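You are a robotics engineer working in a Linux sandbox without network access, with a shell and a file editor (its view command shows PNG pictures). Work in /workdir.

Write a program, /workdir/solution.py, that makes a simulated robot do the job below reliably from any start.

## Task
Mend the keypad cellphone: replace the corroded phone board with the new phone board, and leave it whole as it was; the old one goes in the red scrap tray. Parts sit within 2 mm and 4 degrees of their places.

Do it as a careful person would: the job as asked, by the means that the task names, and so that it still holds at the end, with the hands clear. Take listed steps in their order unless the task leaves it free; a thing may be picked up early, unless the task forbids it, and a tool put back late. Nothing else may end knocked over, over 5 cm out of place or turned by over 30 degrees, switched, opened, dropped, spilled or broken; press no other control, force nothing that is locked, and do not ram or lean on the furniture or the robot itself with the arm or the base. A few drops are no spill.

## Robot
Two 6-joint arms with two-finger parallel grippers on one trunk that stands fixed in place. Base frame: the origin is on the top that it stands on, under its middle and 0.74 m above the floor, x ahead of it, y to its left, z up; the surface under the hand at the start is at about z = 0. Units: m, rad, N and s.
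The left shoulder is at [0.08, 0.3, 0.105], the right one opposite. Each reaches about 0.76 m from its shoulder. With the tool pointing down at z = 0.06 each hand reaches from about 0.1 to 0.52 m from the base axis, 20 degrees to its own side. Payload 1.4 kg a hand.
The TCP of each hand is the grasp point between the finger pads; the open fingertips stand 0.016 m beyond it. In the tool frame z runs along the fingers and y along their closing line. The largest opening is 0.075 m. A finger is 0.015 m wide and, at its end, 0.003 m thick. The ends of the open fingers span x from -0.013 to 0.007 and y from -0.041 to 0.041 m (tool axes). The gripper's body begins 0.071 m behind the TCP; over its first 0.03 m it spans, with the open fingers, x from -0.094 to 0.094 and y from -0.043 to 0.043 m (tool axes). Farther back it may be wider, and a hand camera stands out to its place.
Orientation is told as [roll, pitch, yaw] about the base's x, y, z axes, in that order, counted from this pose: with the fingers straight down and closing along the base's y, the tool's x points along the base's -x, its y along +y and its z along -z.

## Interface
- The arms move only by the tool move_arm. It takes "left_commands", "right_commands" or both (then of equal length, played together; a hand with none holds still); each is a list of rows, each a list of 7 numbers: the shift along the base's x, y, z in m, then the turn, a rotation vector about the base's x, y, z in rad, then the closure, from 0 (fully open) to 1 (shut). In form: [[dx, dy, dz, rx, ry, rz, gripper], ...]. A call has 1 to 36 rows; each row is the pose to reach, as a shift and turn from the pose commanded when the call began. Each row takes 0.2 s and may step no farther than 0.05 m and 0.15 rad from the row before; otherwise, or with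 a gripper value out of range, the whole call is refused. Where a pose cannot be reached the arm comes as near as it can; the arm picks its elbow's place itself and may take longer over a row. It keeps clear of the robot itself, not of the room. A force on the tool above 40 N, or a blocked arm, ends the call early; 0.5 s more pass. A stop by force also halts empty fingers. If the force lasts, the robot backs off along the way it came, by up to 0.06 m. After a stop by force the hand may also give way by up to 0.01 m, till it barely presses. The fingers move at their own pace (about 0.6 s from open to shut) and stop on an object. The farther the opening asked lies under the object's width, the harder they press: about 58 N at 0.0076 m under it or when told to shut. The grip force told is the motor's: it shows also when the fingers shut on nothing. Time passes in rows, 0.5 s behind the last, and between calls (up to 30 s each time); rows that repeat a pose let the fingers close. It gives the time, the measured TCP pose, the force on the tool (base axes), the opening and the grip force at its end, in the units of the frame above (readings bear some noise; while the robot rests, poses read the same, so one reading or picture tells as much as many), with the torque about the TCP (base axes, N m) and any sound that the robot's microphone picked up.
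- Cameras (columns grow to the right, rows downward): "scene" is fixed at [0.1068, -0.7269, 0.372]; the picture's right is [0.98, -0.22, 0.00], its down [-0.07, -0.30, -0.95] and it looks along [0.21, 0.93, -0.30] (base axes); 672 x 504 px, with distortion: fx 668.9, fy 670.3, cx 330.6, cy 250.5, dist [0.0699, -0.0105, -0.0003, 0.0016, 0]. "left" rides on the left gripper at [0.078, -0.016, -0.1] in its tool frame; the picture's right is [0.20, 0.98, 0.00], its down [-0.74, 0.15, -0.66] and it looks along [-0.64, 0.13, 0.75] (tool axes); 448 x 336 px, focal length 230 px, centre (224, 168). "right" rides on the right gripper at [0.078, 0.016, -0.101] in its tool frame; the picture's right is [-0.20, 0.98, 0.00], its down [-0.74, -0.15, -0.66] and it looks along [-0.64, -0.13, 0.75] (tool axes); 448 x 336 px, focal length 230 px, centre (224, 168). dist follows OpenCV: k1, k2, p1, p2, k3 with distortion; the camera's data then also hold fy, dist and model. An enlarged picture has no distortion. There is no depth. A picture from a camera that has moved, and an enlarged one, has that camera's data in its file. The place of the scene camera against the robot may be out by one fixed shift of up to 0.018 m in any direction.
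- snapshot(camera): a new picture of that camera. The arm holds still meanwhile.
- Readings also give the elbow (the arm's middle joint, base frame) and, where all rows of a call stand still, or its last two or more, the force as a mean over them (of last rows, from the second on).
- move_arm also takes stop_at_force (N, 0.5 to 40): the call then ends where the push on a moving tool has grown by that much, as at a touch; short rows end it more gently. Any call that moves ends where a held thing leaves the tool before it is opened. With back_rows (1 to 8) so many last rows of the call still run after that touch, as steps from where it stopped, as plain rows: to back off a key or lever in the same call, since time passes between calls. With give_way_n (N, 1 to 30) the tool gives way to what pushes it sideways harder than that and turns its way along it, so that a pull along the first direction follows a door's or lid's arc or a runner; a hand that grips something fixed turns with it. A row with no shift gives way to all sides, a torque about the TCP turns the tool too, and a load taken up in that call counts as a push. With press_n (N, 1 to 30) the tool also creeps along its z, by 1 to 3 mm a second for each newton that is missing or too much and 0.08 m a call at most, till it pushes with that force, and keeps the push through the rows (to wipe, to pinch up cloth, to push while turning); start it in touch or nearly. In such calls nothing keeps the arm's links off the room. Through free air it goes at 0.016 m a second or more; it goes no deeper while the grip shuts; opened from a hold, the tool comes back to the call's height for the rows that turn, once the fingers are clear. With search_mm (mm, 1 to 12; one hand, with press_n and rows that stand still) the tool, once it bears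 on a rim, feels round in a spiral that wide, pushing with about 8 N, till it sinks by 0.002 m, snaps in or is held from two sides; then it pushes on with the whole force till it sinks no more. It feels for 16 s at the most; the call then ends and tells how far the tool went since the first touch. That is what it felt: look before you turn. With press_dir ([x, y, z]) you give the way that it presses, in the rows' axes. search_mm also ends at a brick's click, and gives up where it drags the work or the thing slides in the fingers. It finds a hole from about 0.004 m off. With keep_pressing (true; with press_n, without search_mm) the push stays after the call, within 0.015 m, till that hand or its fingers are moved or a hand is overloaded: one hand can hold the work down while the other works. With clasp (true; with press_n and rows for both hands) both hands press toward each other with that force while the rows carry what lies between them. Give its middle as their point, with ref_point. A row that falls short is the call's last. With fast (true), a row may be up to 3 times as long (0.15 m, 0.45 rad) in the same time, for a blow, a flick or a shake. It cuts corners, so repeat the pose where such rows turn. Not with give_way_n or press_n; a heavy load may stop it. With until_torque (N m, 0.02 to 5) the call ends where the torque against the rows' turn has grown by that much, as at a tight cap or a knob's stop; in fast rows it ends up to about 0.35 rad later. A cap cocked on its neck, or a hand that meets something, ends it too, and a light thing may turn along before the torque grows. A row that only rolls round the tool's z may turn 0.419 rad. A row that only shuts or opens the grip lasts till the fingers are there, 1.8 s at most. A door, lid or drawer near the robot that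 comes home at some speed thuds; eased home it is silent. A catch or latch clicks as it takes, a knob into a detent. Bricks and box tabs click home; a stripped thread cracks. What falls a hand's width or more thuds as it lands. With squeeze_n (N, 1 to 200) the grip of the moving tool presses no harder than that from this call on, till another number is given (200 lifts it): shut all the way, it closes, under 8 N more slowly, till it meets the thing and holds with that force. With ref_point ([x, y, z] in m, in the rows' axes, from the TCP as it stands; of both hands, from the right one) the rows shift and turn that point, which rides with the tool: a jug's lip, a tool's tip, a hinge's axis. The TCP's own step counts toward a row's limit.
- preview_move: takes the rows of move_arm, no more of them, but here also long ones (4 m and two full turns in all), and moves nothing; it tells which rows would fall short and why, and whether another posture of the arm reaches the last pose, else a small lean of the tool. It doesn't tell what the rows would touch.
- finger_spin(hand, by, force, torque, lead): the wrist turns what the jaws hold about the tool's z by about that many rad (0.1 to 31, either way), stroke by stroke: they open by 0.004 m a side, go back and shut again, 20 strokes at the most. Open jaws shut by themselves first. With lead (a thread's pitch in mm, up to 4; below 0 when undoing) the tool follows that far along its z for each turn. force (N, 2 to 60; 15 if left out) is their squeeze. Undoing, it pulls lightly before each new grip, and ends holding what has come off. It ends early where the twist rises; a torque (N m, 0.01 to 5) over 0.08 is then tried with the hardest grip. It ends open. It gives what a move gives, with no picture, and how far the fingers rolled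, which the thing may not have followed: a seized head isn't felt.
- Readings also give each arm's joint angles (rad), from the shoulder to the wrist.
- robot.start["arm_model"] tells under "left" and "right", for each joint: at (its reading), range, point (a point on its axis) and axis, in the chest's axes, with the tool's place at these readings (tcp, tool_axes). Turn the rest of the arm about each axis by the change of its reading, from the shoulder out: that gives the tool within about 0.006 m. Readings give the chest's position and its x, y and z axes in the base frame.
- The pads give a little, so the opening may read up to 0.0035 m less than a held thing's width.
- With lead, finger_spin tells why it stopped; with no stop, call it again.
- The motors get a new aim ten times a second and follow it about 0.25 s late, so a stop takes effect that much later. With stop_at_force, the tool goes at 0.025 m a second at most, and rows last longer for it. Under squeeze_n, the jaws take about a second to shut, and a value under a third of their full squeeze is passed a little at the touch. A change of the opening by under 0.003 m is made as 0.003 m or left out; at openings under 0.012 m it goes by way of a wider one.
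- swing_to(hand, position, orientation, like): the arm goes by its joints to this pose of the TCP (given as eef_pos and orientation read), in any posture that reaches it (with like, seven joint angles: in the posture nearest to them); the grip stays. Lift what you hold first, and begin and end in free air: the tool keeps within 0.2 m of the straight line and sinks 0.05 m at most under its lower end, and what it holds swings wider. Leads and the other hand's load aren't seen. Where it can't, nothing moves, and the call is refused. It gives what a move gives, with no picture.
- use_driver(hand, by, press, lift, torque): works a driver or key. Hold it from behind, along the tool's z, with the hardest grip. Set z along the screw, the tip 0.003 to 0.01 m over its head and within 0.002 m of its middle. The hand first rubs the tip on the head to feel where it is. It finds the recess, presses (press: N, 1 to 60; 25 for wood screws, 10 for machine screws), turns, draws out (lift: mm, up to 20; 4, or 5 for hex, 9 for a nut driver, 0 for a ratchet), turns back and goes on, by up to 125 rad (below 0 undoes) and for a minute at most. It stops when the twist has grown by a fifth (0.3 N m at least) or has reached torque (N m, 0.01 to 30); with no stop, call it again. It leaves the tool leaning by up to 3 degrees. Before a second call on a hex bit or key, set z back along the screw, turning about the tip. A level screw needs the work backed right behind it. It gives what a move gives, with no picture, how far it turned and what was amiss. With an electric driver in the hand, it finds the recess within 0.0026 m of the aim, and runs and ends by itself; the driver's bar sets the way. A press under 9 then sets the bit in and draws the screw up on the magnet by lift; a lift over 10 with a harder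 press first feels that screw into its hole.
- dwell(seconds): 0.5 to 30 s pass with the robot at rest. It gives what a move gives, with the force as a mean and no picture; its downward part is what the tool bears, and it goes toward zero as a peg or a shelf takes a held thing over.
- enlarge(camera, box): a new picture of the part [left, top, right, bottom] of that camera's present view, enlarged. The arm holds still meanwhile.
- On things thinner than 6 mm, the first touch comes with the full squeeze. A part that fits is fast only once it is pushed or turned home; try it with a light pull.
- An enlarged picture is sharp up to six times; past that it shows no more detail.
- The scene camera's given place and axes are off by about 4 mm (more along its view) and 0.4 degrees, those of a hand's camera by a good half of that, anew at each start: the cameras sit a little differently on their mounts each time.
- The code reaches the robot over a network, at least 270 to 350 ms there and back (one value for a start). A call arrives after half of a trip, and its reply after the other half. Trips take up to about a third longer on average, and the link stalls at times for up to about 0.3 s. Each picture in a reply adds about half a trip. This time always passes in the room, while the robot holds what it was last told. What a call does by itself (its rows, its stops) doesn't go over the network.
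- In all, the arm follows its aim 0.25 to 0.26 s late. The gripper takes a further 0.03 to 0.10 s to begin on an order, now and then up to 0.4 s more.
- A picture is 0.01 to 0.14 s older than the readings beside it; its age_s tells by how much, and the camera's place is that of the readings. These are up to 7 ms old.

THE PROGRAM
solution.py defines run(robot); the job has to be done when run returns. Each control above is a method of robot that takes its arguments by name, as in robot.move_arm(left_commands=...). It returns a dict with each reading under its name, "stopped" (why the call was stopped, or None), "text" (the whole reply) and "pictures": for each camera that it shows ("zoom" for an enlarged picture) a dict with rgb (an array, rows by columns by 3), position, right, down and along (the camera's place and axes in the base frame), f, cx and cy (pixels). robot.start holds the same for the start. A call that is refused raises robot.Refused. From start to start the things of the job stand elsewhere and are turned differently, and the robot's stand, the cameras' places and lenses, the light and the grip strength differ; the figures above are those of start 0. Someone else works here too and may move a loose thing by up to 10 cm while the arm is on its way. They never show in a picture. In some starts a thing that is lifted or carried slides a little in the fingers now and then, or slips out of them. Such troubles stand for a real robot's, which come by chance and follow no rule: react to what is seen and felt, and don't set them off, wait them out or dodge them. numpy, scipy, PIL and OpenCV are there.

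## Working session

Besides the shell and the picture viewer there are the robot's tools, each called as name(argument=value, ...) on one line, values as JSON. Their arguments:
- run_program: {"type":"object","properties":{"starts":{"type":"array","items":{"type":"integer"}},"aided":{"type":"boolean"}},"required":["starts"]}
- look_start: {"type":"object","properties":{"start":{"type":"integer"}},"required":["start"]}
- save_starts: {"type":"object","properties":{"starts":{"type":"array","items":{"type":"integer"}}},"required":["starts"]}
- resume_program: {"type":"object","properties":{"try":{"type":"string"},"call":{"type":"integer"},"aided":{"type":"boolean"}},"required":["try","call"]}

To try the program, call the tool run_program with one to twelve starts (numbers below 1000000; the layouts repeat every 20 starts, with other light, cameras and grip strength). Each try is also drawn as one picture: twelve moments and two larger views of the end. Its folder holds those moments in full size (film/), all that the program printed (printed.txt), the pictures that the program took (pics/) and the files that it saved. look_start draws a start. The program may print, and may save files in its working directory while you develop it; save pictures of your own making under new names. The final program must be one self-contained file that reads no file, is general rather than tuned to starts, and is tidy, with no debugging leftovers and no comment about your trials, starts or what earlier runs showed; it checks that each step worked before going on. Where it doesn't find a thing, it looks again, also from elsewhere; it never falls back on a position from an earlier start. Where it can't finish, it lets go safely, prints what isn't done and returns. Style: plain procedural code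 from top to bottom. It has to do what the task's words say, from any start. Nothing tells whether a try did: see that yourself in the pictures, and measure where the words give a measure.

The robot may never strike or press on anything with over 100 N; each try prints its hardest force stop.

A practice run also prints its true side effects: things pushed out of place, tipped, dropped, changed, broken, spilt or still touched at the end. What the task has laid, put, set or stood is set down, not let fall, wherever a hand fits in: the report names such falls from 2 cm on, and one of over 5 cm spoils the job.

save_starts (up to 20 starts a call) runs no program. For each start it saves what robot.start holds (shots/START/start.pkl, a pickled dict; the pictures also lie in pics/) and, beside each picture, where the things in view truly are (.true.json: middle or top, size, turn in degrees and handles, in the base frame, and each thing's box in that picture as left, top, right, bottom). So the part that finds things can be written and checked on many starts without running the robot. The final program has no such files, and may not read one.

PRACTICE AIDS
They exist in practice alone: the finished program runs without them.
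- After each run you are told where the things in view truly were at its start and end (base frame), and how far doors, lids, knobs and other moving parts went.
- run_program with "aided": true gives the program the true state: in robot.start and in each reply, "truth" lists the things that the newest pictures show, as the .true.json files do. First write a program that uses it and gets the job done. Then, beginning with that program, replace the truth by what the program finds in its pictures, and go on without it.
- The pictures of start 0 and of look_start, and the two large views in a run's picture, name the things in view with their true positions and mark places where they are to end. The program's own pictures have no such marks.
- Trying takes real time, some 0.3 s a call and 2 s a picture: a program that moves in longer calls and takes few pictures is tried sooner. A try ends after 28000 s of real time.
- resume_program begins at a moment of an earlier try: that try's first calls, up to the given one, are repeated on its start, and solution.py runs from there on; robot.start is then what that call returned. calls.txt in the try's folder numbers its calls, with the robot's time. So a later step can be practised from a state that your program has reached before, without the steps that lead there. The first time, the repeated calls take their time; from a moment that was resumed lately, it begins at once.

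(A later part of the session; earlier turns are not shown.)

```bash
cd /workdir; ls; ls src dev; cat dev/build.sh; wc -l solution.py src/*
```

```text
__pycache__
dev
pics
runs
shots
solution.py
src
start0
dev:
ba.py
ba1.pkl
ba2.pkl
ba2.py
ba3.pkl
ba3.py
ba4.pkl
ba4.py
build.sh
e1.py
e10.py
e11.py
e12.py
e13.py
e14.py
e15.py
e16.py
e17.py
e2.py
e3.py
e4.py
e5.py
e6.py
e7.py
e8.py
e9.py
exp.sh
finger.pkl
fit0.py
inner.py
k1.py
k2.py
k3.py
k4.py
k5.py
k6.py
k7.py
kin0.py
leaf.py
lib0.py
lib1.py
models0.py
models1.py
models2.py
models3.py
mont.py
motion1.py
motion2.py
rl.py
seat.py
show.py
side.pkl
src_017
src_019
sub.py
sum.py
t1.py
t10.py
t11.py
t12.py
t13.py
t14.py
t15.py
t16.py
t17.py
t18.py
t19.py
t2.py
t20.py
t21.py
t3.py
t4.py
t5.py
t6.py
t7.py
t8.py
t9.py
tail.py
top.py
util.py
views.py
views1.pkl

src:
a_geometry.py
b_things.py
c_vision.py
d_motion.py
e_finding.py
f_handling.py
cd /workdir/src; cat a_geometry.py b_things.py c_vision.py d_motion.py e_finding.py f_handling.py > ../solution.py
if [ "$1" != final ]; then cat ../dev/tail.py >> ../solution.py; fi
python -m py_compile ../solution.py && wc -l ../solution.py
  1355 solution.py
   136 src/a_geometry.py
   101 src/b_things.py
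   171 src/c_vision.py
   255 src/d_motion.py
   204 src/e_finding.py
   389 src/f_handling.py
  2611 total
```

```bash
cd /workdir; cat solution.py | sed -n 1,420p
```

```text
"""Replace the corroded board of a keypad cellphone that is clamped in a vise.

Cover and battery are laid aside, the old board is set into the scrap tray, and the new board,
the battery and the cover are put in. Things are found by their colour and measured by fitting
their edges in the pictures of the hand cameras.
Poses are 4 x 4 matrices in metres; the drawings of the things are in millimetres.
"""
import itertools
import re

import cv2
import numpy as np
from scipy.spatial import ConvexHull
from scipy.spatial.transform import Rotation

MM = 0.001
DOWN = np.diag([-1.0, 1.0, -1.0])


class Setback(Exception):
    """A step did not work out."""


# ---------------------------------------------------------------- poses

def frame(rotation=np.eye(3), position=(0, 0, 0)):
    pose = np.eye(4)
    pose[:3, :3], pose[:3, 3] = rotation, position
    return pose


def turn(vector):
    return cv2.Rodrigues(np.array(vector, float))[0]


def flat(x, y, z=0.0, yaw=0.0):
    return frame(turn([0, 0, yaw]), (x, y, z))


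def raised(pose, height):
    return flat(0, 0, height) @ pose


def at_height(pose, z):
    return raised(pose, z - pose[2, 3])


def yaw_of(pose):
    return np.arctan2(pose[1, 0], pose[0, 0])


def flattened(pose, z):
    return flat(pose[0, 3], pose[1, 3], z, yaw_of(pose))


def inverse(pose):
    return frame(pose[:3, :3].T, -pose[:3, :3].T @ pose[:3, 3])


def apply(pose, points):
    return np.asarray(points) @ pose[:3, :3].T + pose[:3, 3]


def twist(vector):
    return frame(turn(vector[3:]), vector[:3])


def gap(goal, pose):
    """Shift and rotation vector that lead from pose to goal."""
    return np.r_[goal[:3, 3] - pose[:3, 3], Rotation.from_matrix(goal[:3, :3] @ pose[:3, :3].T).as_rotvec()]


def offset(pose, place):
    """Shift and rotation vector of pose in the axes of place."""
    return gap(inverse(place) @ pose, np.eye(4))


# ---------------------------------------------------------------- drawings of the things

def rectangle(x0, x1, y0, y1, radius=0):
    if not radius:
        return np.array([(x1, y0), (x1, y1), (x0, y1), (x0, y0)], float)
    centres = rectangle(x0 + radius, x1 - radius, y0 + radius, y1 - radius)
    angles = (np.arange(-1, 3)[:, None] + np.linspace(0, 1, 4)) * np.pi / 2
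    return (centres[:, None] + radius * np.stack([np.cos(angles), np.sin(angles)], -1)).reshape(-1, 2)


def box(x, y, radius=0):
    return rectangle(-x, x, -y, y, radius)


def circle(x, y, radius):
    angles = np.arange(16) * np.pi / 8
    return np.c_[np.cos(angles), np.sin(angles)] * radius / np.cos(np.pi / 16) + (x, y)


def outline(polygon, z, shade=0, facing=0, step=2.0):
    """Points on a level edge, as rows of position, direction, shade and facing.

    shade is 1 where the inside is the brighter side and -1 where it is the darker one. With facing
    1 or -1 a point counts only when its outer side faces the camera or faces away from it.
    """
    rows = []
    for a, b in zip(polygon, np.roll(polygon, -1, 0)):
        length = np.linalg.norm(b - a)
        count = max(1, int(length / step))
        for share in (np.arange(count) + 0.5) / count:
            rows.append([*(a + share * (b - a)) * MM, z * MM, *(b - a) / length, 0, shade, facing])
    return np.array(rows)


def silhouette(polygon, low, high, shade=0, step=2.0):
    return np.vstack([outline(polygon, high, shade, -1, step), outline(polygon, low, shade, 1, step)])


def prism(polygon, low, high):
    """The planes that bound an upright convex solid."""
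    points = np.array([(x, y, z) for x, y in polygon for z in (low, high)]) * MM
    return np.unique(ConvexHull(points).equations.round(7), axis=0)


def walls(outer, inner, high):
    """The four walls between two rectangles."""
    return [prism(np.vstack([outer[[k - 1, k]], inner[[k - 1, k]]]), 0, high) for k in range(4)]


def drawing(edges, solids):
    return dict(edges=np.vstack(edges), solids=solids)


def moved(model, pose):
    edges = model['edges'].copy()
    edges[:, :3], edges[:, 3:6] = apply(pose, edges[:, :3]), edges[:, 3:6] @ pose[:3, :3].T
    return drawing([edges], [solid @ inverse(pose) for solid in model['solids']])


def draw_housing():
    """The vise's jaws and the phone's empty front half; x runs from the lens end to the socket end."""
    jaws, shell = box(76, 14.85), box(62, 26.9, 8)
    jaw_edges = silhouette(jaws, 6.8, 17.9, -1, 1.2)
    corner_key = np.array([(45.35, 23.55), (58.15, 10.75), (58.15, 18.15), (52.75, 23.55)])
    return drawing([jaw_edges[np.abs(jaw_edges[:, 0]) > 0.063], silhouette(shell, 13.8, 20.7, -1),
                    outline(box(58.15, 23.55, 4.2), 22, -1), outline(corner_key, 22, 1, step=1.5),
                    outline(rectangle(-52, -11.9, -17.15, 17.15), 18, 1),
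                    outline(rectangle(-6, 54.15, -19.15, 19.15, 3), 18, 1)],
                   [prism(jaws, 0, 17.9), prism(shell, 13.8, 17.5)])


def draw_cover():
    shell = box(62.15, 26.85, 8)
    slots = [outline(box(0.66, 5.5) + (3 * k - 41.25, -8.4), 13.3, -1, step=3.5) for k in range(5)]
    return drawing([silhouette(shell, 0, 13.3), outline(circle(-42, 9.05, 5.5), 13.75, 1),
                    outline(circle(-42, 9.05, 3.67), 13.75, -1), *slots], [prism(shell, 0, 13.3)])


def draw_battery():
    body = box(26.35, 17.05)
    stripe = outline(rectangle(-19.4, 26.35, -17.05, 17.05), 7.8, 1, step=1.0)
    return drawing([silhouette(body, 0, 7.8, step=1.2), stripe[stripe[:, 4] < -0.5]], [prism(body, 0, 7.8)])


def draw_board():
    card = np.array([(52, -22.25), (57, -17.3), (57, 10.75), (45.5, 22.25),
                     (-52, 22.25), (-57, 17.3), (-57, -17.3), (-52, -22.25)])
    speaker = rectangle(-51, -20.9, -19, 19, 3)
    holder, bay = rectangle(-15.25, 43.4, -19.7, 19.7), rectangle(-13.2, 40.75, -17.3, 17.3)
    contacts = [outline(box(1.7, 1.34) + (-14.9, y), 8.55, 1, step=1.2) for y in (-5, 0, 5)]
    return drawing([silhouette(card, 0.6, 1.6), silhouette(speaker, 1.6, 12.45), silhouette(holder, 1.6, 8.2),
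                    outline(bay, 8.2, 1, 1), outline(bay, 6.2, 1, -1), outline(circle(-42, 8.93, 3.96), 13.25, 1),
                    outline(circle(-42, 8.93, 2.45), 13.25, -1), *contacts],
                   [prism(card, 0, 1.6), prism(speaker, 0, 12.45), *walls(holder, bay, 8.1)])


def draw_tray():
    rim = box(85, 55, 6)
    return drawing([silhouette(rim, 0, 25, step=1.3)], [prism(rim, 0, 3), *walls(box(83, 53), box(82, 52), 24.5)])


def draw_fingers(opening):
    """The fingers' outlines as the hand camera sees them, and the corners of the gripper's pieces (tool axes)."""
    ridge = np.array([(5.8, 25.9, -54.9), (5.8, 7.8, -11.8), (5.7, 2.8, 16.1),
                      (4.7, 0.2, 15.9), (-8.9, -0.35, 11.7), (-61, 3.2, -47.3)])
    waist = [(5.8, 7.8, -11.8), (-29, 7.8, -11.8), (-29, 1, -11.8), (5.8, 1, -11.8)]
    root = [(5.8, 28, -57), (5.8, 3, -70), (5.8, 28, -70), (-80, 4, -70), (-80, 28, -70)]
    rows, pieces = [], [np.array(list(itertools.product((-90, 8), (-60, 60), (-100, -66)))) * MM]
    for side in (-1, 1):
        shift, mirror = np.array([0, opening / MM / 2, 0]), np.array([1, side, 1])
        points = (ridge + shift) * mirror * MM
        for a, b, count in zip(points, points[1:], (14, 12, 3, 6, 16)):
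            direction = side * (b - a) / np.linalg.norm(b - a)
            rows += [[*(a + k * (b - a)), *direction, -1, 0] for k in np.linspace(0.2, 0.8, count)]
        pieces += [(np.vstack([waist, rest]) + shift) * mirror * MM for rest in (ridge[2:5], root)]
    return drawing([rows], []), pieces


def make_thing(name, model, size, top, colour, pattern, pivot=0):
    """size is half the length, half the width and the height.

    The pattern paints, at the height top, where the thing shows its colour (1) and where it does not (-1).
    It looks the same when it is turned half round about the pivot.
    A mark, if it has one, is a patch of points, a colour, and the least and greatest share of them that show it.
    """
    return dict(name=name, model=model, size=np.array(size) * MM, top=top * MM, colour=colour, pattern=pattern,
                turned=flat(2 * pivot * MM, 0, 0, np.pi), mark=None, pose=None, last=None, seated=False)


def make_part(thing, seat, rim, proud, grips, width, squeeze):
    """seat is the part's place in the phone (x, z), rim the height of the edge that it has to clear there and
    proud how much too high it may seem when it sits.

    The tool can hold it at each of the grips (x, z), either way round, upright or leaning. The first hold is the
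    one for work on the phone; the others serve to fetch the part from an awkward place.
    """
    holds = [flat(x * MM, 0, (z + 5 * lean) * MM, yaw) @ frame(DOWN @ turn([0, -lean, 0]))
             for lean in (0, 0.3, -0.3) for x, z in grips for yaw in (0, np.pi)]
    return dict(thing, seat=flat(seat[0] * MM, 0, seat[1] * MM), rim=rim * MM, proud=proud * MM, holds=holds,
                width=width * MM, squeeze=squeeze, misses=0)


def make_things():
    phone = make_thing('phone', draw_housing(), (112, 33, 35), 25, 'blue',
                       [(box(84, 35), -1), (box(76, 15), 1), (box(62, 27), 1)])
    tray = make_thing('scrap tray', draw_tray(), (85, 55, 25), 15, 'red', [(box(97, 67), -1), (box(85, 55), 1)])
    board = make_thing('board', draw_board(), (57, 22, 13), 6.5, 'dark',
                       [(box(65, 30), -1), (box(57, 22), 1), (rectangle(-11, 39, -15, 15), -1)])
    battery = make_thing('battery', draw_battery(), (26, 17, 8), 4, 'red',
                         [(box(34, 25), -1), (rectangle(-26, -19, -17, 17), 1)], pivot=-22.5)
    cover = make_thing('cover', draw_cover(), (62, 27, 14), 7, 'blue', [(box(70, 35), -1), (box(62, 27), 1)])
    board = make_part(board, seat=(0, 18), rim=4.5, proud=2.1, grips=[(-34, 23), (28, 19.5)], width=38, squeeze=30)
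    battery = make_part(battery, seat=(14, 24.1), rim=2.4, proud=1.3, grips=[(-4, 19.5)], width=34, squeeze=20)
    cover = make_part(cover, seat=(0, 21), rim=2.0, proud=2.4, grips=[(-15, 19.5), (30, 19.5)], width=54, squeeze=60)
    bay = np.array(list(itertools.product(range(-4, 34, 2), range(-11, 12, 2), [6.2]))) * MM
    inner_wall = outline(box(77, 47), 21)[:, :3]
    return dict(phone=phone, tray=dict(tray, mark=(inner_wall, 'red', 0.7, 1)),
                battery=dict(battery, seated=True), cover=dict(cover, seated=True),
                old=dict(board, name='corroded board', mark=(bay, 'tinted', 0.35, 1), seated=True),
                new=dict(board, name='new board', mark=(bay, 'tinted', 0, 0.12)))
# ---------------------------------------------------------------- measuring things in a picture

def prepared(picture):
    """The picture with what the measurements need; clear marks the pixels that nothing known covers."""
    smooth = cv2.GaussianBlur(picture['rgb'].astype(np.float32) + 25, (0, 0), 0.8)
    coarse = np.log(cv2.GaussianBlur(smooth, (0, 0), 1.3)).mean(2)
    slope = cv2.merge([cv2.Sobel(coarse, cv2.CV_32F, 1, 0) / 8, cv2.Sobel(coarse, cv2.CV_32F, 0, 1) / 8])
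    return dict(picture, smooth=smooth, slope=slope, clear=np.pad(np.ones(np.subtract(coarse.shape, 8), np.uint8), 4))


def project(picture, points):
    return points[..., :2] / points[..., 2:] * picture['f'] + [picture['cx'] - 0.5, picture['cy'] - 0.5]


def sample(image, pixels, mode=cv2.INTER_LINEAR):
    pixels = pixels.astype(np.float32)
    return cv2.remap(image, pixels[..., 0], pixels[..., 1], mode, borderMode=cv2.BORDER_REPLICATE)


def hidden(points, eye, solids, margin):
    """Which of the points lie behind one of the convex solids, as seen from the eye."""
    behind = np.zeros(len(points), bool)
    for solid in solids:
        a = solid[:, :3] @ points.T + solid[:, 3:] - margin
        b = solid[:, :3] @ eye[:, None] + solid[:, 3:] - margin
        crossing = a / np.where(a == b, 1e-12, a - b)
        entry = np.where((a > 0) & (b <= 0), crossing, 0).max(0)
        leaving = np.where((a <= 0) & (b > 0), crossing, 1).min(0)
        behind |= (entry < leaving) & ~((a > 0) & (b > 0)).any(0)
    return behind


def screened(picture, points):
    """The picture without what lies behind the convex body round the points (in camera axes)."""
    clear = picture['clear'].copy()
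    border = cv2.convexHull(project(picture, points[points[:, 2] > 0.01]).round().astype(np.int32))
    cv2.fillConvexPoly(clear, border, 0)
    cv2.polylines(clear, [border], True, 0, round(0.02 * picture['f']))
    return dict(picture, clear=clear)


def in_view(picture, points):
    pixels = project(picture, points).round().astype(int)
    columns, rows = np.moveaxis(np.clip(pixels, 0, np.subtract(picture['clear'].shape[::-1], 1)), -1, 0)
    return (picture['clear'][rows, columns] > 0) & (points[..., 2] > 0.02)


def visible_edges(picture, model, pose):
    edges, eye = model['edges'], inverse(pose)[:3, 3]
    towards = np.cross(eye - edges[:, :3], edges[:, 3:6])[:, 2]
    edges = edges[edges[:, 7] * towards >= 0]
    edges = edges[~hidden(edges[:, :3], eye, model['solids'], -0.0003)]
    return edges[in_view(picture, apply(pose, edges[:, :3]))]


def edge_pixels(picture, edges, pose):
    """Where the edge points fall in the picture, and their normals there."""
    pixels = project(picture, apply(pose, edges[:, :3]))
    along = project(picture, apply(pose, edges[:, :3] + 1e-4 * edges[:, 3:6])) - pixels
    return pixels, np.c_[along[:, 1], -along[:, 0]] / np.linalg.norm(along, axis=1, keepdims=True)


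def edge_candidates(picture, pixels, normals, shades, reach):
    """Distances and strengths of the picture's edges along each normal."""
    steps = np.arange(-reach - 1.5, reach + 1.6, 0.5)
    line = pixels[:, None] + steps[:, None] * normals[:, None]
    aside = 1.2 * normals[:, None, ::-1] * [1, -1]
    profile = sum(sample(picture['smooth'], line + k * aside, cv2.INTER_CUBIC) for k in (-1, 0, 1))
    change = profile[:, 2:] - profile[:, :-2]
    size = np.linalg.norm(change, axis=2)
    contrast = np.linalg.norm(change / profile[:, 1:-1], axis=2)[:, 1:-1] / np.sqrt(3)
    before, middle, after = size[:, :-2], size[:, 1:-1], size[:, 2:]
    peak = (middle >= before) & (middle > after) & (contrast > 0.025)
    peak &= shades[:, None] * change[:, 1:-1].sum(2) >= 0
    place = steps[2:-2] + 0.25 * (before - after) / np.minimum(before - 2 * middle + after, -1e-9)
    return np.where(peak, place, 0), np.where(peak, np.minimum(contrast / 0.15, 1), 0)


def refine(picture, model, pose, expected, spread):
    """Pull the model's edges onto the picture's. Poses are in camera axes, spread is that of expected."""
    stiffness = np.diag(np.array(spread) ** -2.0)
    for reach in (6, 3, 2):
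        edges = visible_edges(picture, model, pose)
        if len(edges) < 25:
            return dict(pose=pose, share=0.0, count=0, score=-np.inf)
        pixels, normals = edge_pixels(picture, edges, pose)
        places, strengths = edge_candidates(picture, pixels, normals, edges[:, 6], reach)
        for k in range(5):
            width = max(0.6 * reach * 0.7 ** k, 0.6)
            points = apply(pose, edges[:, :3])
            misses = places - ((project(picture, points) - pixels) * normals).sum(1, keepdims=True)
            weights = strengths * np.exp(-0.5 * (misses / width) ** 2)
            miss, weight = misses[np.arange(len(edges)), weights.argmax(1)], weights.max(1)
            pull = np.c_[normals, -(normals * points[:, :2]).sum(1) / points[:, 2]] * picture['f'] / points[:, 2:]
            pull = pull @ pose[:3, :3]
            jacobian = np.c_[pull, np.cross(edges[:, :3], pull)]
            weighted = jacobian.T * weight / (2 * width) ** 2
            away = offset(pose, expected)
            pose = pose @ twist(np.linalg.solve(weighted @ jacobian + stiffness, weighted @ miss - stiffness @ away))
    hits = (np.abs(miss) < 1) & (weight > 0.05)
    score = np.sqrt(weight).sum() - 0.3 * len(edges) - 2 * away @ stiffness @ away
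    return dict(pose=pose, share=hits.mean(), count=hits.sum(), score=score)


def slide(picture, edges, pose, radius):
    """The pose shifted across the picture to where its edges agree best with it, and how well they do."""
    pixels, normals = edge_pixels(picture, edges, pose)
    line = np.arange(-(radius // 2), radius // 2 + 1) * 2
    shifts = np.stack(np.meshgrid(line, line), -1).reshape(-1, 2)
    slope = (sample(picture['slope'], pixels + shifts[:, None], cv2.INTER_NEAREST) * normals).sum(2)
    scores = np.clip(np.where(edges[:, 6] == 0, np.abs(slope), slope * edges[:, 6]), 0, 0.06).mean(1)
    right, down = shifts[scores.argmax()] / picture['f']
    return scores.max(), frame(turn([-down, right, 0])) @ pose


def match(picture, model, expected, spread):
    """The best fit of the model near the expected pose (in camera axes), from many trial poses."""
    chance = np.random.RandomState(0)
    best = refine(picture, model, expected, expected, spread)
    for scale in (1.0, 0.4, 0.2):
        edges = visible_edges(picture, model, best['pose'])
        if len(edges) < 25:
            break
        edges = edges[::len(edges) // 200 + 1]
        radius = np.clip(2 * scale * max(spread[:2]) * picture['f'] / expected[2, 3], 4, 30)
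        wobble = scale * np.array(spread) * [0, 0, 1, 1, 1, 1]
        trials = [slide(picture, edges, best['pose'] @ twist(wobble * chance.randn(6)), radius) for _ in range(30)]
        trials.sort(key=lambda trial: -trial[0])
        fits = [refine(picture, model, pose, expected, spread) for _, pose in trials[:3]]
        best = max([best] + fits, key=lambda fit: fit['score'])
    return best


def colours(picture):
    """Masks of the picture's colours, judged against the grey of the table."""
    red, green, blue = np.moveaxis(np.log(picture['smooth']), -1, 0)
    shades = np.stack([red - green, blue - green, (red + green + blue) / 3])
    grey = (np.abs(shades[:2]).max(0) < 0.3) & (shades[2] >= np.percentile(shades[2], 45))
    table = np.median(shades[:, grey], axis=1) if grey.any() else np.array([0, 0, 5.0])
    redness, blueness, light = shades - table[:, None, None]
    masks = dict(red=redness > 0.35, blue=(blueness - redness > 0.15) & (blueness > 0.07))
    masks['dark'] = ((light < -0.35) | (redness + blueness < -0.2)) & ~masks['red'] & ~masks['blue']
    masks['tinted'] = np.hypot(redness, blueness) > 0.08
    masks['bare'] = ~masks['tinted'] & (np.abs(light) < 0.45) & (np.linalg.norm(picture['slope'], axis=2) < 0.015)
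    return masks


def colour_peaks(picture, camera, thing):
    """The poses on the table where the thing's pattern of colour fits best."""
    cell = 2.5
    line = np.arange(-130, 131) * cell * MM
    ground = np.stack([*np.meshgrid(line + camera[0, 3], line + camera[1, 3]), np.full((261, 261), thing['top'])], -1)
    points = apply(inverse(camera), ground)
    mask = colours(picture)[thing['colour']].astype(np.float32)
    evidence = np.where(in_view(picture, points), sample(mask, project(picture, points)), np.float32(0.35))
    yaws, scores = np.radians(np.arange(0, 360, 10)), []
    for yaw in yaws:
        pattern = np.zeros((95, 95), np.float32)
        for polygon, value in thing['pattern']:
            points = polygon @ turn([0, 0, yaw])[:2, :2].T / cell + 47
            cv2.fillConvexPoly(pattern, (16 * points).round().astype(np.int32), value, shift=4)
        pattern = (pattern > 0) / (pattern > 0).sum() - (pattern < 0) / (pattern < 0).sum()
        scores.append(cv2.filter2D(evidence, -1, pattern))
    best, turns, peaks = np.max(scores, 0), np.argmax(scores, 0), []
    while len(peaks) < 3 and best.max() > 0.25:
        row, column = np.unravel_index(best.argmax(), best.shape)
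        peaks.append(flat(*ground[row, column, :2], 0, yaws[turns[row, column]]))
        cv2.circle(best, (int(column), int(row)), 20, 0, -1)
    return peaks


# ---------------------------------------------------------------- the arms

JOINTS = [0, 1, 3, 4, 5, 6]
# For each joint, turning backwards and forwards: how far it trails its command, and the pulse that breaks it loose.
FRICTION = np.array([[7, 33, 18, 19, 18, 14], [7, 21, 14, 18, 18, 14]]) / 1000
KICK = np.array([[15, 46, 31, 30, 30, 22], [15, 32, 24, 30, 30, 22]]) / 1000
JERKINESS = np.array([1.5, 1, 4, 1, 1, 1])
JOINT_SETS = np.array(list(itertools.product((False, True), repeat=6)))[1:]


def make_arm(robot, name):
    model, chest = robot.start['arm_model'][name], np.array(robot.start['chest position'])
```

```bash
cd /workdir; cat solution.py | sed -n 420,870p
```

```text
    model, chest = robot.start['arm_model'][name], np.array(robot.start['chest position'])
    axes = np.array(model['axis'])[JOINTS]
    arm = dict(robot=robot, name=name, zero=np.array(model['at'])[JOINTS], limits=np.array(model['range'])[JOINTS],
               points=np.array(model['point'])[JOINTS] + chest, axes=axes / np.linalg.norm(axes, axis=1)[:, None],
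               tool=frame(Rotation.from_matrix(np.array(model['tool_axes']).T).as_matrix(), model['tcp'] + chest),
               skew=np.zeros(4), levelled=False, kicks=KICK.copy(), closure=0.0, part=None)
    take_reading(arm, robot.start)
    arm['command'], arm['aim'] = arm['read'], arm['joints']
    picture = prepared(robot.start['pictures'][name])
    camera = Rotation.from_matrix(np.column_stack([picture[k] for k in ('right', 'down', 'along')]))
    tool = inverse(frame(camera.as_matrix(), picture['position'])) @ arm['read']
    fingers = match(picture, draw_fingers(arm['opening'])[0], tool, [0.004] * 3 + [0.002] * 3)
    arm['mount'] = inverse(fingers['pose'] if fingers['share'] > 0.4 else tool)
    return arm


def forward(arm, joints):
    """The tool's pose and the arm's Jacobian."""
    pose, axes, points = np.eye(4), [], []
    for axis, point, angle in zip(arm['axes'], arm['points'], joints - arm['zero']):
        axes.append(pose[:3, :3] @ axis)
        points.append(apply(pose, point))
        rotation = turn(axis * angle)
        pose = pose @ frame(rotation, point - rotation @ point)
    pose = pose @ arm['tool']
    return pose, np.vstack([np.cross(axes, pose[:3, 3] - points).T, np.transpose(axes)])


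def bearing(arm, pose):
    x, y, _ = pose[:3, 3] - arm['points'][0]
    return np.arctan2(y, x)


def span(arm, pose):
    return np.linalg.norm(pose[:2, 3] - arm['points'][0, :2])


def outwards(arm, pose, distance):
    """The pose shifted away from the shoulder."""
    return flat(*turn([0, 0, bearing(arm, pose)]) @ [distance, 0, 0]) @ pose


def solve(arm, goal, joints=None):
    """The joint angles that come nearest to the goal (a pose as the arm reads it); position goes first."""
    low, high = arm['limits'][:, 0] + 0.035, arm['limits'][:, 1] - 0.035
    if joints is None:
        joints = np.array([bearing(arm, goal) * arm['axes'][0, 2], 0.4, 1.7, 1.04, 1.57, 0])
        pose, jacobian = forward(arm, joints)
        joints[5] = np.clip(gap(goal, pose)[3:] @ jacobian[3:, 5], low[5], high[5])
    weights = np.array([1, 1, 1, 0.03, 0.03, 0.03])
    for _ in range(40):
        pose, jacobian = forward(arm, joints)
        free = np.ones(6, bool)
        for _ in range(3):
            moving = jacobian * weights[:, None] * free
            step = np.linalg.solve(moving.T @ moving + 1e-7 * np.eye(6), moving.T @ (gap(goal, pose) * weights))
            free &= ~(((joints >= high) & (step > 0)) | ((joints <= low) & (step < 0)))
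        joints = np.clip(joints + step / max(1, np.abs(step).max() / 0.3), low, high)
        if np.abs(step).max() < 1e-5:
            break
    return joints


def skew_turn(arm, pose):
    return turn(turn([0, 0, bearing(arm, pose)]) @ arm['skew'][:3])


def tool_pose(arm, read=None):
    """Where the tool truly is: its reading, corrected by the tilt and height error last seen (the skew)."""
    read = arm['read'] if read is None else read
    return frame(skew_turn(arm, read) @ read[:3, :3], read[:3, 3] + [0, 0, arm['skew'][3]])


def as_read(arm, pose):
    return frame(skew_turn(arm, pose).T @ pose[:3, :3], pose[:3, 3] - [0, 0, arm['skew'][3]])


def reachable(arm, goal, spare=0.01):
    """Whether the joints can bring the tool to the goal, with room to spare round it and in its roll."""
    goal = as_read(arm, raised(goal, spare))
    if min(np.hypot(*goal[:2, 3]) - 0.02, span(arm, goal)) < 0.08 + 2.4 * spare:
        return False
    joints = solve(arm, goal)
    miss = gap(goal, forward(arm, joints)[0])
    return (np.linalg.norm(miss[:3]) < 0.001 and np.linalg.norm(miss[3:]) < 0.1 - spare
            and abs(joints[5]) < arm['limits'][5, 1] - 0.04 - 3 * spare)


def rows_for(arm, postures):
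    """The rows that lead through the postures; their turn runs on past half a round."""
    rows = np.array([[*gap(forward(arm, joints)[0], arm['command']), arm['closure']] for joints in postures])
    for before, rotation in zip(rows[:, 3:6], rows[1:, 3:6]):
        if before @ rotation < -1:
            rotation *= 1 - 2 * np.pi / np.linalg.norm(rotation)
    return rows.round(4)


def ends_short(reply, rows):
    """Whether the reply names the last of the rows as out of the arm's reach."""
    return bool(re.search(rf'(row|,) {len(rows)} \(row', reply['text']))


def unhindered(arm, goal):
    """Whether the arm stays clear of the robot's own body at the goal, and a little nearer to the shoulder."""
    nearer = raised(outwards(arm, goal, -0.012), -0.004)
    above, there = (solve(arm, as_read(arm, pose)) for pose in (raised(goal, 0.07), nearer))
    rows = rows_for(arm, [*np.linspace(arm['aim'], above, 10), there])
    return not ends_short(arm['robot'].preview_move(**{arm['name'] + '_commands': rows.tolist()}), rows)


def take_reading(arm, reply):
    name = arm['name']
    joints = np.array(reply[name + '_joint angles'])[JOINTS]
    pose, jacobian = forward(arm, joints)
    arm['joints'] = joints + np.linalg.pinv(jacobian[:3]) @ (reply[name + '_eef_pos'] - pose[:3, 3])
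    arm['read'] = forward(arm, arm['joints'])[0]
    arm['opening'], arm['force'] = reply[name + '_grip_width'], np.array(reply[name + '_wrist_force'])
    arm['snapped'] = any(sound in reply['text'].partition('heard:')[2] for sound in ('snap', 'click'))


def restart(arm):
    """Give the arm a known command again, just above where it stands."""
    pose = raised(arm['read'], 0.004)
    angles = Rotation.from_matrix(pose[:3, :3] @ DOWN).as_euler('xyz').round(4)
    position, like = pose[:3, 3].round(4), np.insert(arm['joints'], 2, 0)
    try:
        take_reading(arm, arm['robot'].swing_to(hand=arm['name'], position=position.tolist(),
                                                orientation=angles.tolist(), like=like.tolist()))
        arm['command'] = frame(Rotation.from_euler('xyz', angles).as_matrix() @ DOWN, position)
    except arm['robot'].Refused:
        arm['command'] = arm['read']
    arm['aim'] = solve(arm, arm['command'], arm['joints'])


def play(arm, postures, **options):
    """Command one joint posture per row, with rows in between where a step would be too long."""
    path = [arm['aim']]
    for posture in np.clip(postures, arm['limits'][:, 0] + 0.005, arm['limits'][:, 1] - 0.005):
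        step = gap(forward(arm, posture)[0], forward(arm, path[-1])[0])
        count = int(max(np.linalg.norm(step[:3]) / 0.044, np.linalg.norm(step[3:]) / 0.13)) + 1
        path += list(np.linspace(path[-1], posture, count + 1)[1:])
    for first in range(1, len(path), 16):
        piece, command = path[first:first + 16], arm['command']
        rows = rows_for(arm, piece)
        reply = arm['robot'].move_arm(**{arm['name'] + '_commands': rows.tolist()}, **options)
        take_reading(arm, reply)
        arm['command'] = frame(turn(rows[-1, 3:6]) @ command[:3, :3], command[:3, 3] + rows[-1, :3])
        arm['aim'] = piece[-1]
        if reply['stopped'] or ends_short(reply, rows):
            restart(arm)
            raise Setback(f"the {arm['name']} arm was stopped ({reply['stopped'] or 'out of reach'})")
        if arm['part'] and arm['opening'] < arm['part']['width'] - 0.01:
            raise Setback(f"the {arm['part']['name']} slipped out of the fingers")


def lead_for(change):
    """How far the command has to run ahead of joints that are to turn by this much."""
    return np.where(change > 0, FRICTION[1], FRICTION[0]) * np.clip(change / 0.006, -1, 1)


def way_to(arm, goal, step):
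    """The postures along a straight line to the goal that bends round the shoulder."""
    start, end = arm['joints'], solve(arm, as_read(arm, goal))
    a, b = arm['read'], forward(arm, end)[0]
    least = min(0.22, span(arm, a), span(arm, b))
    count = int(max(np.linalg.norm(gap(b, a)[:3]) / step, np.abs(end - start).max() / (4 * step))) + 1
    postures = []
    for share in np.arange(1, count + 1) / count:
        rough = start + share * (end - start)
        pose = frame(forward(arm, rough)[0][:3, :3], a[:3, 3] + share * (b - a)[:3, 3])
        postures.append(solve(arm, outwards(arm, pose, max(0, least - span(arm, pose))), rough))
    return np.array(postures)


def travel(arm, goal, step=0.03):
    """Move to the goal, each joint led by its friction."""
    postures = way_to(arm, goal, step)
    leads = lead_for(np.diff([arm['joints'], *postures], axis=0) * len(postures))
    play(arm, [arm['joints'] + 0.8 * leads[0], *(postures + leads), *(postures[-1] + np.outer([1, 0.3], leads[-1]))])


def settle(arm, goal, tolerance=0.0005, tries=10, about=np.zeros(3), learn=True):
    """Work off the last millimetres, at a point given in tool axes, by pulses on a few joints at a time."""
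    goal = as_read(arm, goal)
    rotation = forward(arm, solve(arm, goal))[0][:3, :3]
    goal = frame(rotation, apply(goal, about) - rotation @ about)
    weights = np.array([1, 1, 0.5, 0.02, 0.02, 0.05])
    for _ in range(tries):
        joints, lever = arm['joints'], arm['read'][:3, :3] @ about
        both = np.c_[forward(arm, joints)[1], gap(goal, arm['read'])]
        both[:3] += np.cross(both[3:].T, lever).T
        jacobian, error = both[:, :6] * weights[:, None], both[:, 6] * weights
        if np.linalg.norm(error * [1, 1, 1, 0.5, 0.5, 1]) < tolerance:
            return
        if np.linalg.norm(error) > 0.03:
            raise Setback(f"the {arm['name']} arm does not follow")
        steps = np.array([np.linalg.pinv(jacobian * chosen) @ error * chosen for chosen in JOINT_SETS])
        left_over = ((error - steps @ jacobian.T) ** 2).sum(1)
        scatter = (JOINT_SETS * JERKINESS * (0.0008 + 0.2 * np.abs(steps))) ** 2 @ (jacobian ** 2).sum(0)
        step = steps[np.argmin(left_over + scatter)]
        step *= min(1, 0.02 / np.abs(step).max())
        way, entry = np.sign(step), ((step > 0).astype(int), np.arange(6))
        play(arm, [joints + way * arm['kicks'][entry] + 1.7 * step] + [joints + step / 2] * 2)
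        if learn:
            gone = (arm['joints'] - joints) * way
            change = np.clip(0.6 * (0.85 * np.abs(step) - gone), -0.004, 0.004) + 0.0015 * (gone < 0.0007)
            arm['kicks'][entry] += np.abs(way) * change
            arm['kicks'] = np.clip(arm['kicks'], 0.5 * KICK, 1.5 * KICK)


def lift(arm, z):
    """Rise straight up till the tool is at least that high."""
    for extra in (0, 0.003, 0.006):
        if tool_pose(arm)[2, 3] < z - 0.004:
            travel(arm, at_height(tool_pose(arm), z + extra), step=0.012)


def closure_for(opening):
    return float(np.clip(1 - opening / 0.075, 0, 1))


def take_picture(arm, points=None, margin=12):
    """A picture of the arm's camera, enlarged round the points if there are any."""
    if points is None:
        picture = arm['robot'].snapshot(camera=arm['name'])['pictures'][arm['name']]
    else:
        whole = arm['robot'].start['pictures'][arm['name']]
        size = np.array(whole['rgb'].shape[1::-1], float)
        pixels = np.clip(project(whole, apply(inverse(tool_pose(arm) @ arm['mount']), points)), 0, size)
        low, high = np.maximum(pixels.min(0) - margin, 0), np.minimum(pixels.max(0) + margin, size)
        extent = size * max(0.25, *((high - low) / size))
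        corner = np.clip((low + high - extent) / 2, 0, size - extent)
        picture = arm['robot'].enlarge(camera=arm['name'], box=[*corner.tolist(), *(corner + extent).tolist()])
        picture = picture['pictures']['zoom']
    picture = prepared(picture)
    for piece in draw_fingers(arm['opening'])[1]:
        picture = screened(picture, apply(inverse(arm['mount']), piece))
    return dict(picture, arm=arm, read=arm['read'])


def camera_of(picture):
    return tool_pose(picture['arm'], picture['read']) @ picture['arm']['mount']


# ---------------------------------------------------------------- finding things

CLEAR = 0.09                                              # height of the empty tool between places
ROUGH = [0.008, 0.008, 0.012, 0.06, 0.06, 0.08]           # spreads of shift and turn round an expected pose
FINE = [0.003, 0.003, 0.003, 0.02, 0.02, 0.02]
LEVEL = [0.002, 0.002, 0.0015, 0.006, 0.006, 0.006]


def side_pose(arm, angle, roll, radius=0.28, z=0.145):
    """A high pose on a circle round the shoulder; the angles (degrees) count outwards on the arm's own side."""
    side = np.sign(arm['points'][0, 1])
    angle, roll = side * np.radians([angle, roll])
    x, y, _ = arm['points'][0] + radius * turn([0, 0, angle])[:, 0]
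    return flat(x, y, z, angle + roll) @ frame(DOWN)


def cross(job, arm, goal, step=0.03):
    """Travel from place to place. Tall things may stand behind the phone, so the hand is drawn in to pass there."""
    load = corners(arm['part'], arm['grip']) if arm['part'] else [(0, -0.04, 0), (0, 0.04, 0)]
    swept = np.array([apply(forward(arm, joints)[0], load) for joints in way_to(arm, goal, 0.03)])
    if len(swept) > 2 and swept[..., 0].max() > job['front']:
        radius = max(0.22, job['front'] - arm['points'][0, 0] - np.linalg.norm(load, axis=1).max())
        for pose in (tool_pose(arm), goal):
            travel(arm, outwards(arm, pose, min(0, radius - span(arm, pose))), step)
    travel(arm, goal, step)


def call_up(job, arm):
    """Make the arm ready to move off, with the other one out of its way."""
    for other in job['arms']:
        rest = side_pose(other, 65, -30, 0.25, 0.13)
        if other is not arm and np.linalg.norm(gap(rest, tool_pose(other))[:3]) > 0.03:
            lift(other, CLEAR)
            cross(job, other, rest, step=0.04)
    if arm and not arm['part']:
        lift(arm, CLEAR)


def model_of(job, thing):
    """The thing's drawing. Parts that lie loose in the phone only hide edges of it; its cover belongs to it."""
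    if thing is not job['phone']:
        return thing['model']
    inside = [part for part in job['parts'] if part['seated']]
    edges = [moved(part['model'], part['seat'])['edges'] for part in inside if part is job['cover']]
    solids = [solid for part in inside for solid in moved(part['model'], part['seat'])['solids']]
    return drawing([thing['model']['edges'], *edges], thing['model']['solids'] + solids)


def pose_of(job, thing):
    return job['phone']['pose'] @ thing['seat'] if thing['seated'] else thing['pose']


def corners(thing, pose):
    x, y, z = thing['size']
    return apply(pose, list(itertools.product((-x, x), (-y, y), (0, z))))


def over(thing, pose):
    """Whether the pose lies within the thing's outline."""
    return thing['pose'] is not None and (np.abs(offset(pose, thing['pose'])[:2]) < thing['size'][:2]).all()


def ground_under(job, thing, pose):
    """The height at which a thing would rest at this place."""
    if 'seat' not in thing:
        return 0.0
    return thing['seat'][2, 3] if over(job['phone'], pose) else 0.004 if over(job['tray'], pose) else 0.0


def measure(picture, model, pose, spread):
    return match(picture, model, inverse(camera_of(picture)) @ pose, spread)


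def shows_mark(picture, seen, points, colour, least, most):
    """Whether a thing at the pose seen (in camera axes) has the right share of the colour at the points."""
    points = apply(seen, points)
    shown = in_view(picture, points)
    found = sample(colours(picture)[colour].astype(np.float32), project(picture, points)[None])[0]
    return shown.any() and least <= found[shown].mean() <= most


def convincing(picture, thing, fit):
    """Whether the edges fit well, in a pose that a lying thing can have, and the thing's mark is there."""
    pose = camera_of(picture) @ fit['pose']
    return (fit['share'] > 0.68 and fit['score'] > 40 and pose[2, 2] > 0.85 and -0.03 < pose[2, 3] < 0.05
            and (not thing['mark'] or shows_mark(picture, fit['pose'], *thing['mark'])))


def spot(job, picture, thing, expected=None):
    """The best fit of the thing near the expected pose or anywhere else in the picture, or None."""
    camera, likely, nearby = camera_of(picture), [], []
    if expected is not None:
        likely.append(expected)
        nearby = [expected @ flat(x, y) for x in (-0.025, 0, 0.025) for y in (-0.025, 0, 0.025) if x or y]
    for peak in colour_peaks(picture, camera, thing):
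        peak[:3, 3] += (camera[:3, 3] - peak[:3, 3]) * ground_under(job, thing, peak) / camera[2, 3]
        likely += [peak, peak @ thing['turned']]
    fits = []
    for guesses in (likely, nearby):
        if not any(fit['share'] > 0.8 for fit in fits):
            tried = [measure(picture, model_of(job, thing), guess, ROUGH) for guess in guesses]
            fits += [fit for fit in tried if convincing(picture, thing, fit)]
    return max(fits, key=lambda fit: fit['score'], default=None)


def scan(job, arm, view, things):
    """Take a picture from the view and note for each thing the best sight of it so far."""
    call_up(job, arm)
    arm['closure'] = 0.0
    cross(job, arm, view, step=0.04)
    picture = take_picture(arm)
    job['views'].append(picture)
    for thing in things:
        fit = spot(job, picture, thing, thing['last'])
        if fit and (thing['pose'] is None or fit['score'] > thing['score']):
            thing.update(pose=camera_of(picture) @ fit['pose'], score=fit['score'])


def find(job, thing):
    """Look for a thing whose place is not known, first round where it was last."""
    arms = [job['hand']] if thing is job['phone'] and job['hand'] else job['arms']
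    views = [(arm, side_pose(arm, angle, roll, radius)) for arm in arms for angle in range(-60, 76, 22)
             for roll, radius in ((-90, 0.28), (90, 0.28), (0, 0.3))]
    near = (0.3, 0) if thing['last'] is None else thing['last'][:2, 3]
    for arm, view in sorted(views, key=lambda view: np.linalg.norm(apply(view[1], [-0.01, 0, 0])[:2] - near)):
        if thing['pose'] is None:
            scan(job, arm, view, [thing])
    if thing['pose'] is None:
        raise Setback(f"the {thing['name']} is nowhere to be seen")


def lost(thing, why):
    """Forget the thing's place, so that it is looked for again; returns the setback."""
    thing['last'], thing['pose'] = thing['pose'], None
    return Setback(f"the {thing['name']} {why}")


def level(picture, seen, z):
    """Learn the arm's skew from a thing that lies flat at height z."""
    arm, read = picture['arm'], picture['read']
    axis = np.cross((read @ arm['mount'] @ seen)[:3, 2], [0, 0, 1])
    arm['skew'] = np.r_[turn([0, 0, -bearing(arm, read)]) @ axis, 0]
    arm['skew'][3] = z - (camera_of(picture) @ seen)[2, 3]
    arm['levelled'] = True


def look(job, arm, thing, closely):
    """Measure a thing with the empty hand's camera; a part that sits in the phone is measured with the phone."""
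    phone = job['phone']
    thing = phone if thing['seated'] else thing
    model = model_of(job, thing)
    picture = take_picture(arm, apply(thing['pose'], model['edges'][:, :3]) if closely else None)
    fit = measure(picture, model, thing['pose'], FINE) if closely else spot(job, picture, thing, thing['pose'])
    if not fit or not convincing(picture, thing, fit):
        raise lost(thing, 'is not where it was')
    pose = camera_of(picture) @ fit['pose']
    z = ground_under(job, thing, pose)
    lies_flat = pose[2, 2] > np.cos(0.07) and abs(pose[2, 3] - z) < 0.012 or not arm['levelled']
    if thing is phone or lies_flat and not over(phone, pose):
        level(picture, fit['pose'], z)
    thing['pose'] = camera_of(picture) @ fit['pose']
    if thing is phone:
        arm['phone_skew'] = arm['skew'].copy()


def look_in_hand(arm, points=np.zeros((0, 3))):
    """Measure how the held part sits in the fingers. Returns the picture, with the part masked out."""
    part = arm['part']
    picture = take_picture(arm, np.vstack([corners(part, tool_pose(arm) @ arm['grip']), points]))
    expected = inverse(arm['mount']) @ arm['first_grip']
    fit = refine(picture, part['model'], expected, expected, [0.002, 0.0002, 0.0004, 0.004, 0.006, 0.004])
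    slid = match(picture, part['model'], expected, [0.008, 0.0004, 0.005, 0.008, 0.12, 0.008])
    if slid['score'] > fit['score'] + 25 and slid['share'] > 0.55:
        fit, arm['first_grip'] = slid, arm['mount'] @ slid['pose']
    if fit['share'] > 0.55:
        arm['grip'] = arm['mount'] @ fit['pose']
    return screened(picture, corners(part, fit['pose']))


def locate_seat(job, picture, part, spread):
    """The part's seat, measured on what it rests in: the board for the battery, else the phone."""
    phone, board = job['phone'], job['new']
    model = moved(board['model'], board['seat']) if part is job['battery'] else model_of(job, phone)
    fit = measure(picture, model, flattened(phone['pose'], phone['pose'][2, 3]), spread)
    if fit['share'] < 0.55:
        raise Setback(f"the seat of the {part['name']} is not seen well")
    phone['pose'] = camera_of(picture) @ fit['pose']
    return phone['pose'] @ part['seat']


def phone_outline(job):
    return apply(job['phone']['pose'], job['phone']['model']['edges'][:, :3])


def seating_error(job, arm, part):
    """The offset from its seat of a part that was let go there."""
    picture = take_picture(arm, phone_outline(job))
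    fit = measure(picture, part['model'], part['pose'], [0.003, 0.003, 0.002, 0.04, 0.04, 0.04])
    if not convincing(picture, part, fit):
        raise Setback(f"the {part['name']} is not seen in the phone")
    part['pose'] = camera_of(picture) @ fit['pose']
    return offset(part['pose'], locate_seat(job, screened(picture, corners(part, fit['pose'])), part, LEVEL))


# ---------------------------------------------------------------- handling the parts

CARRY = 0.055                                             # height of a carried part's underside
```

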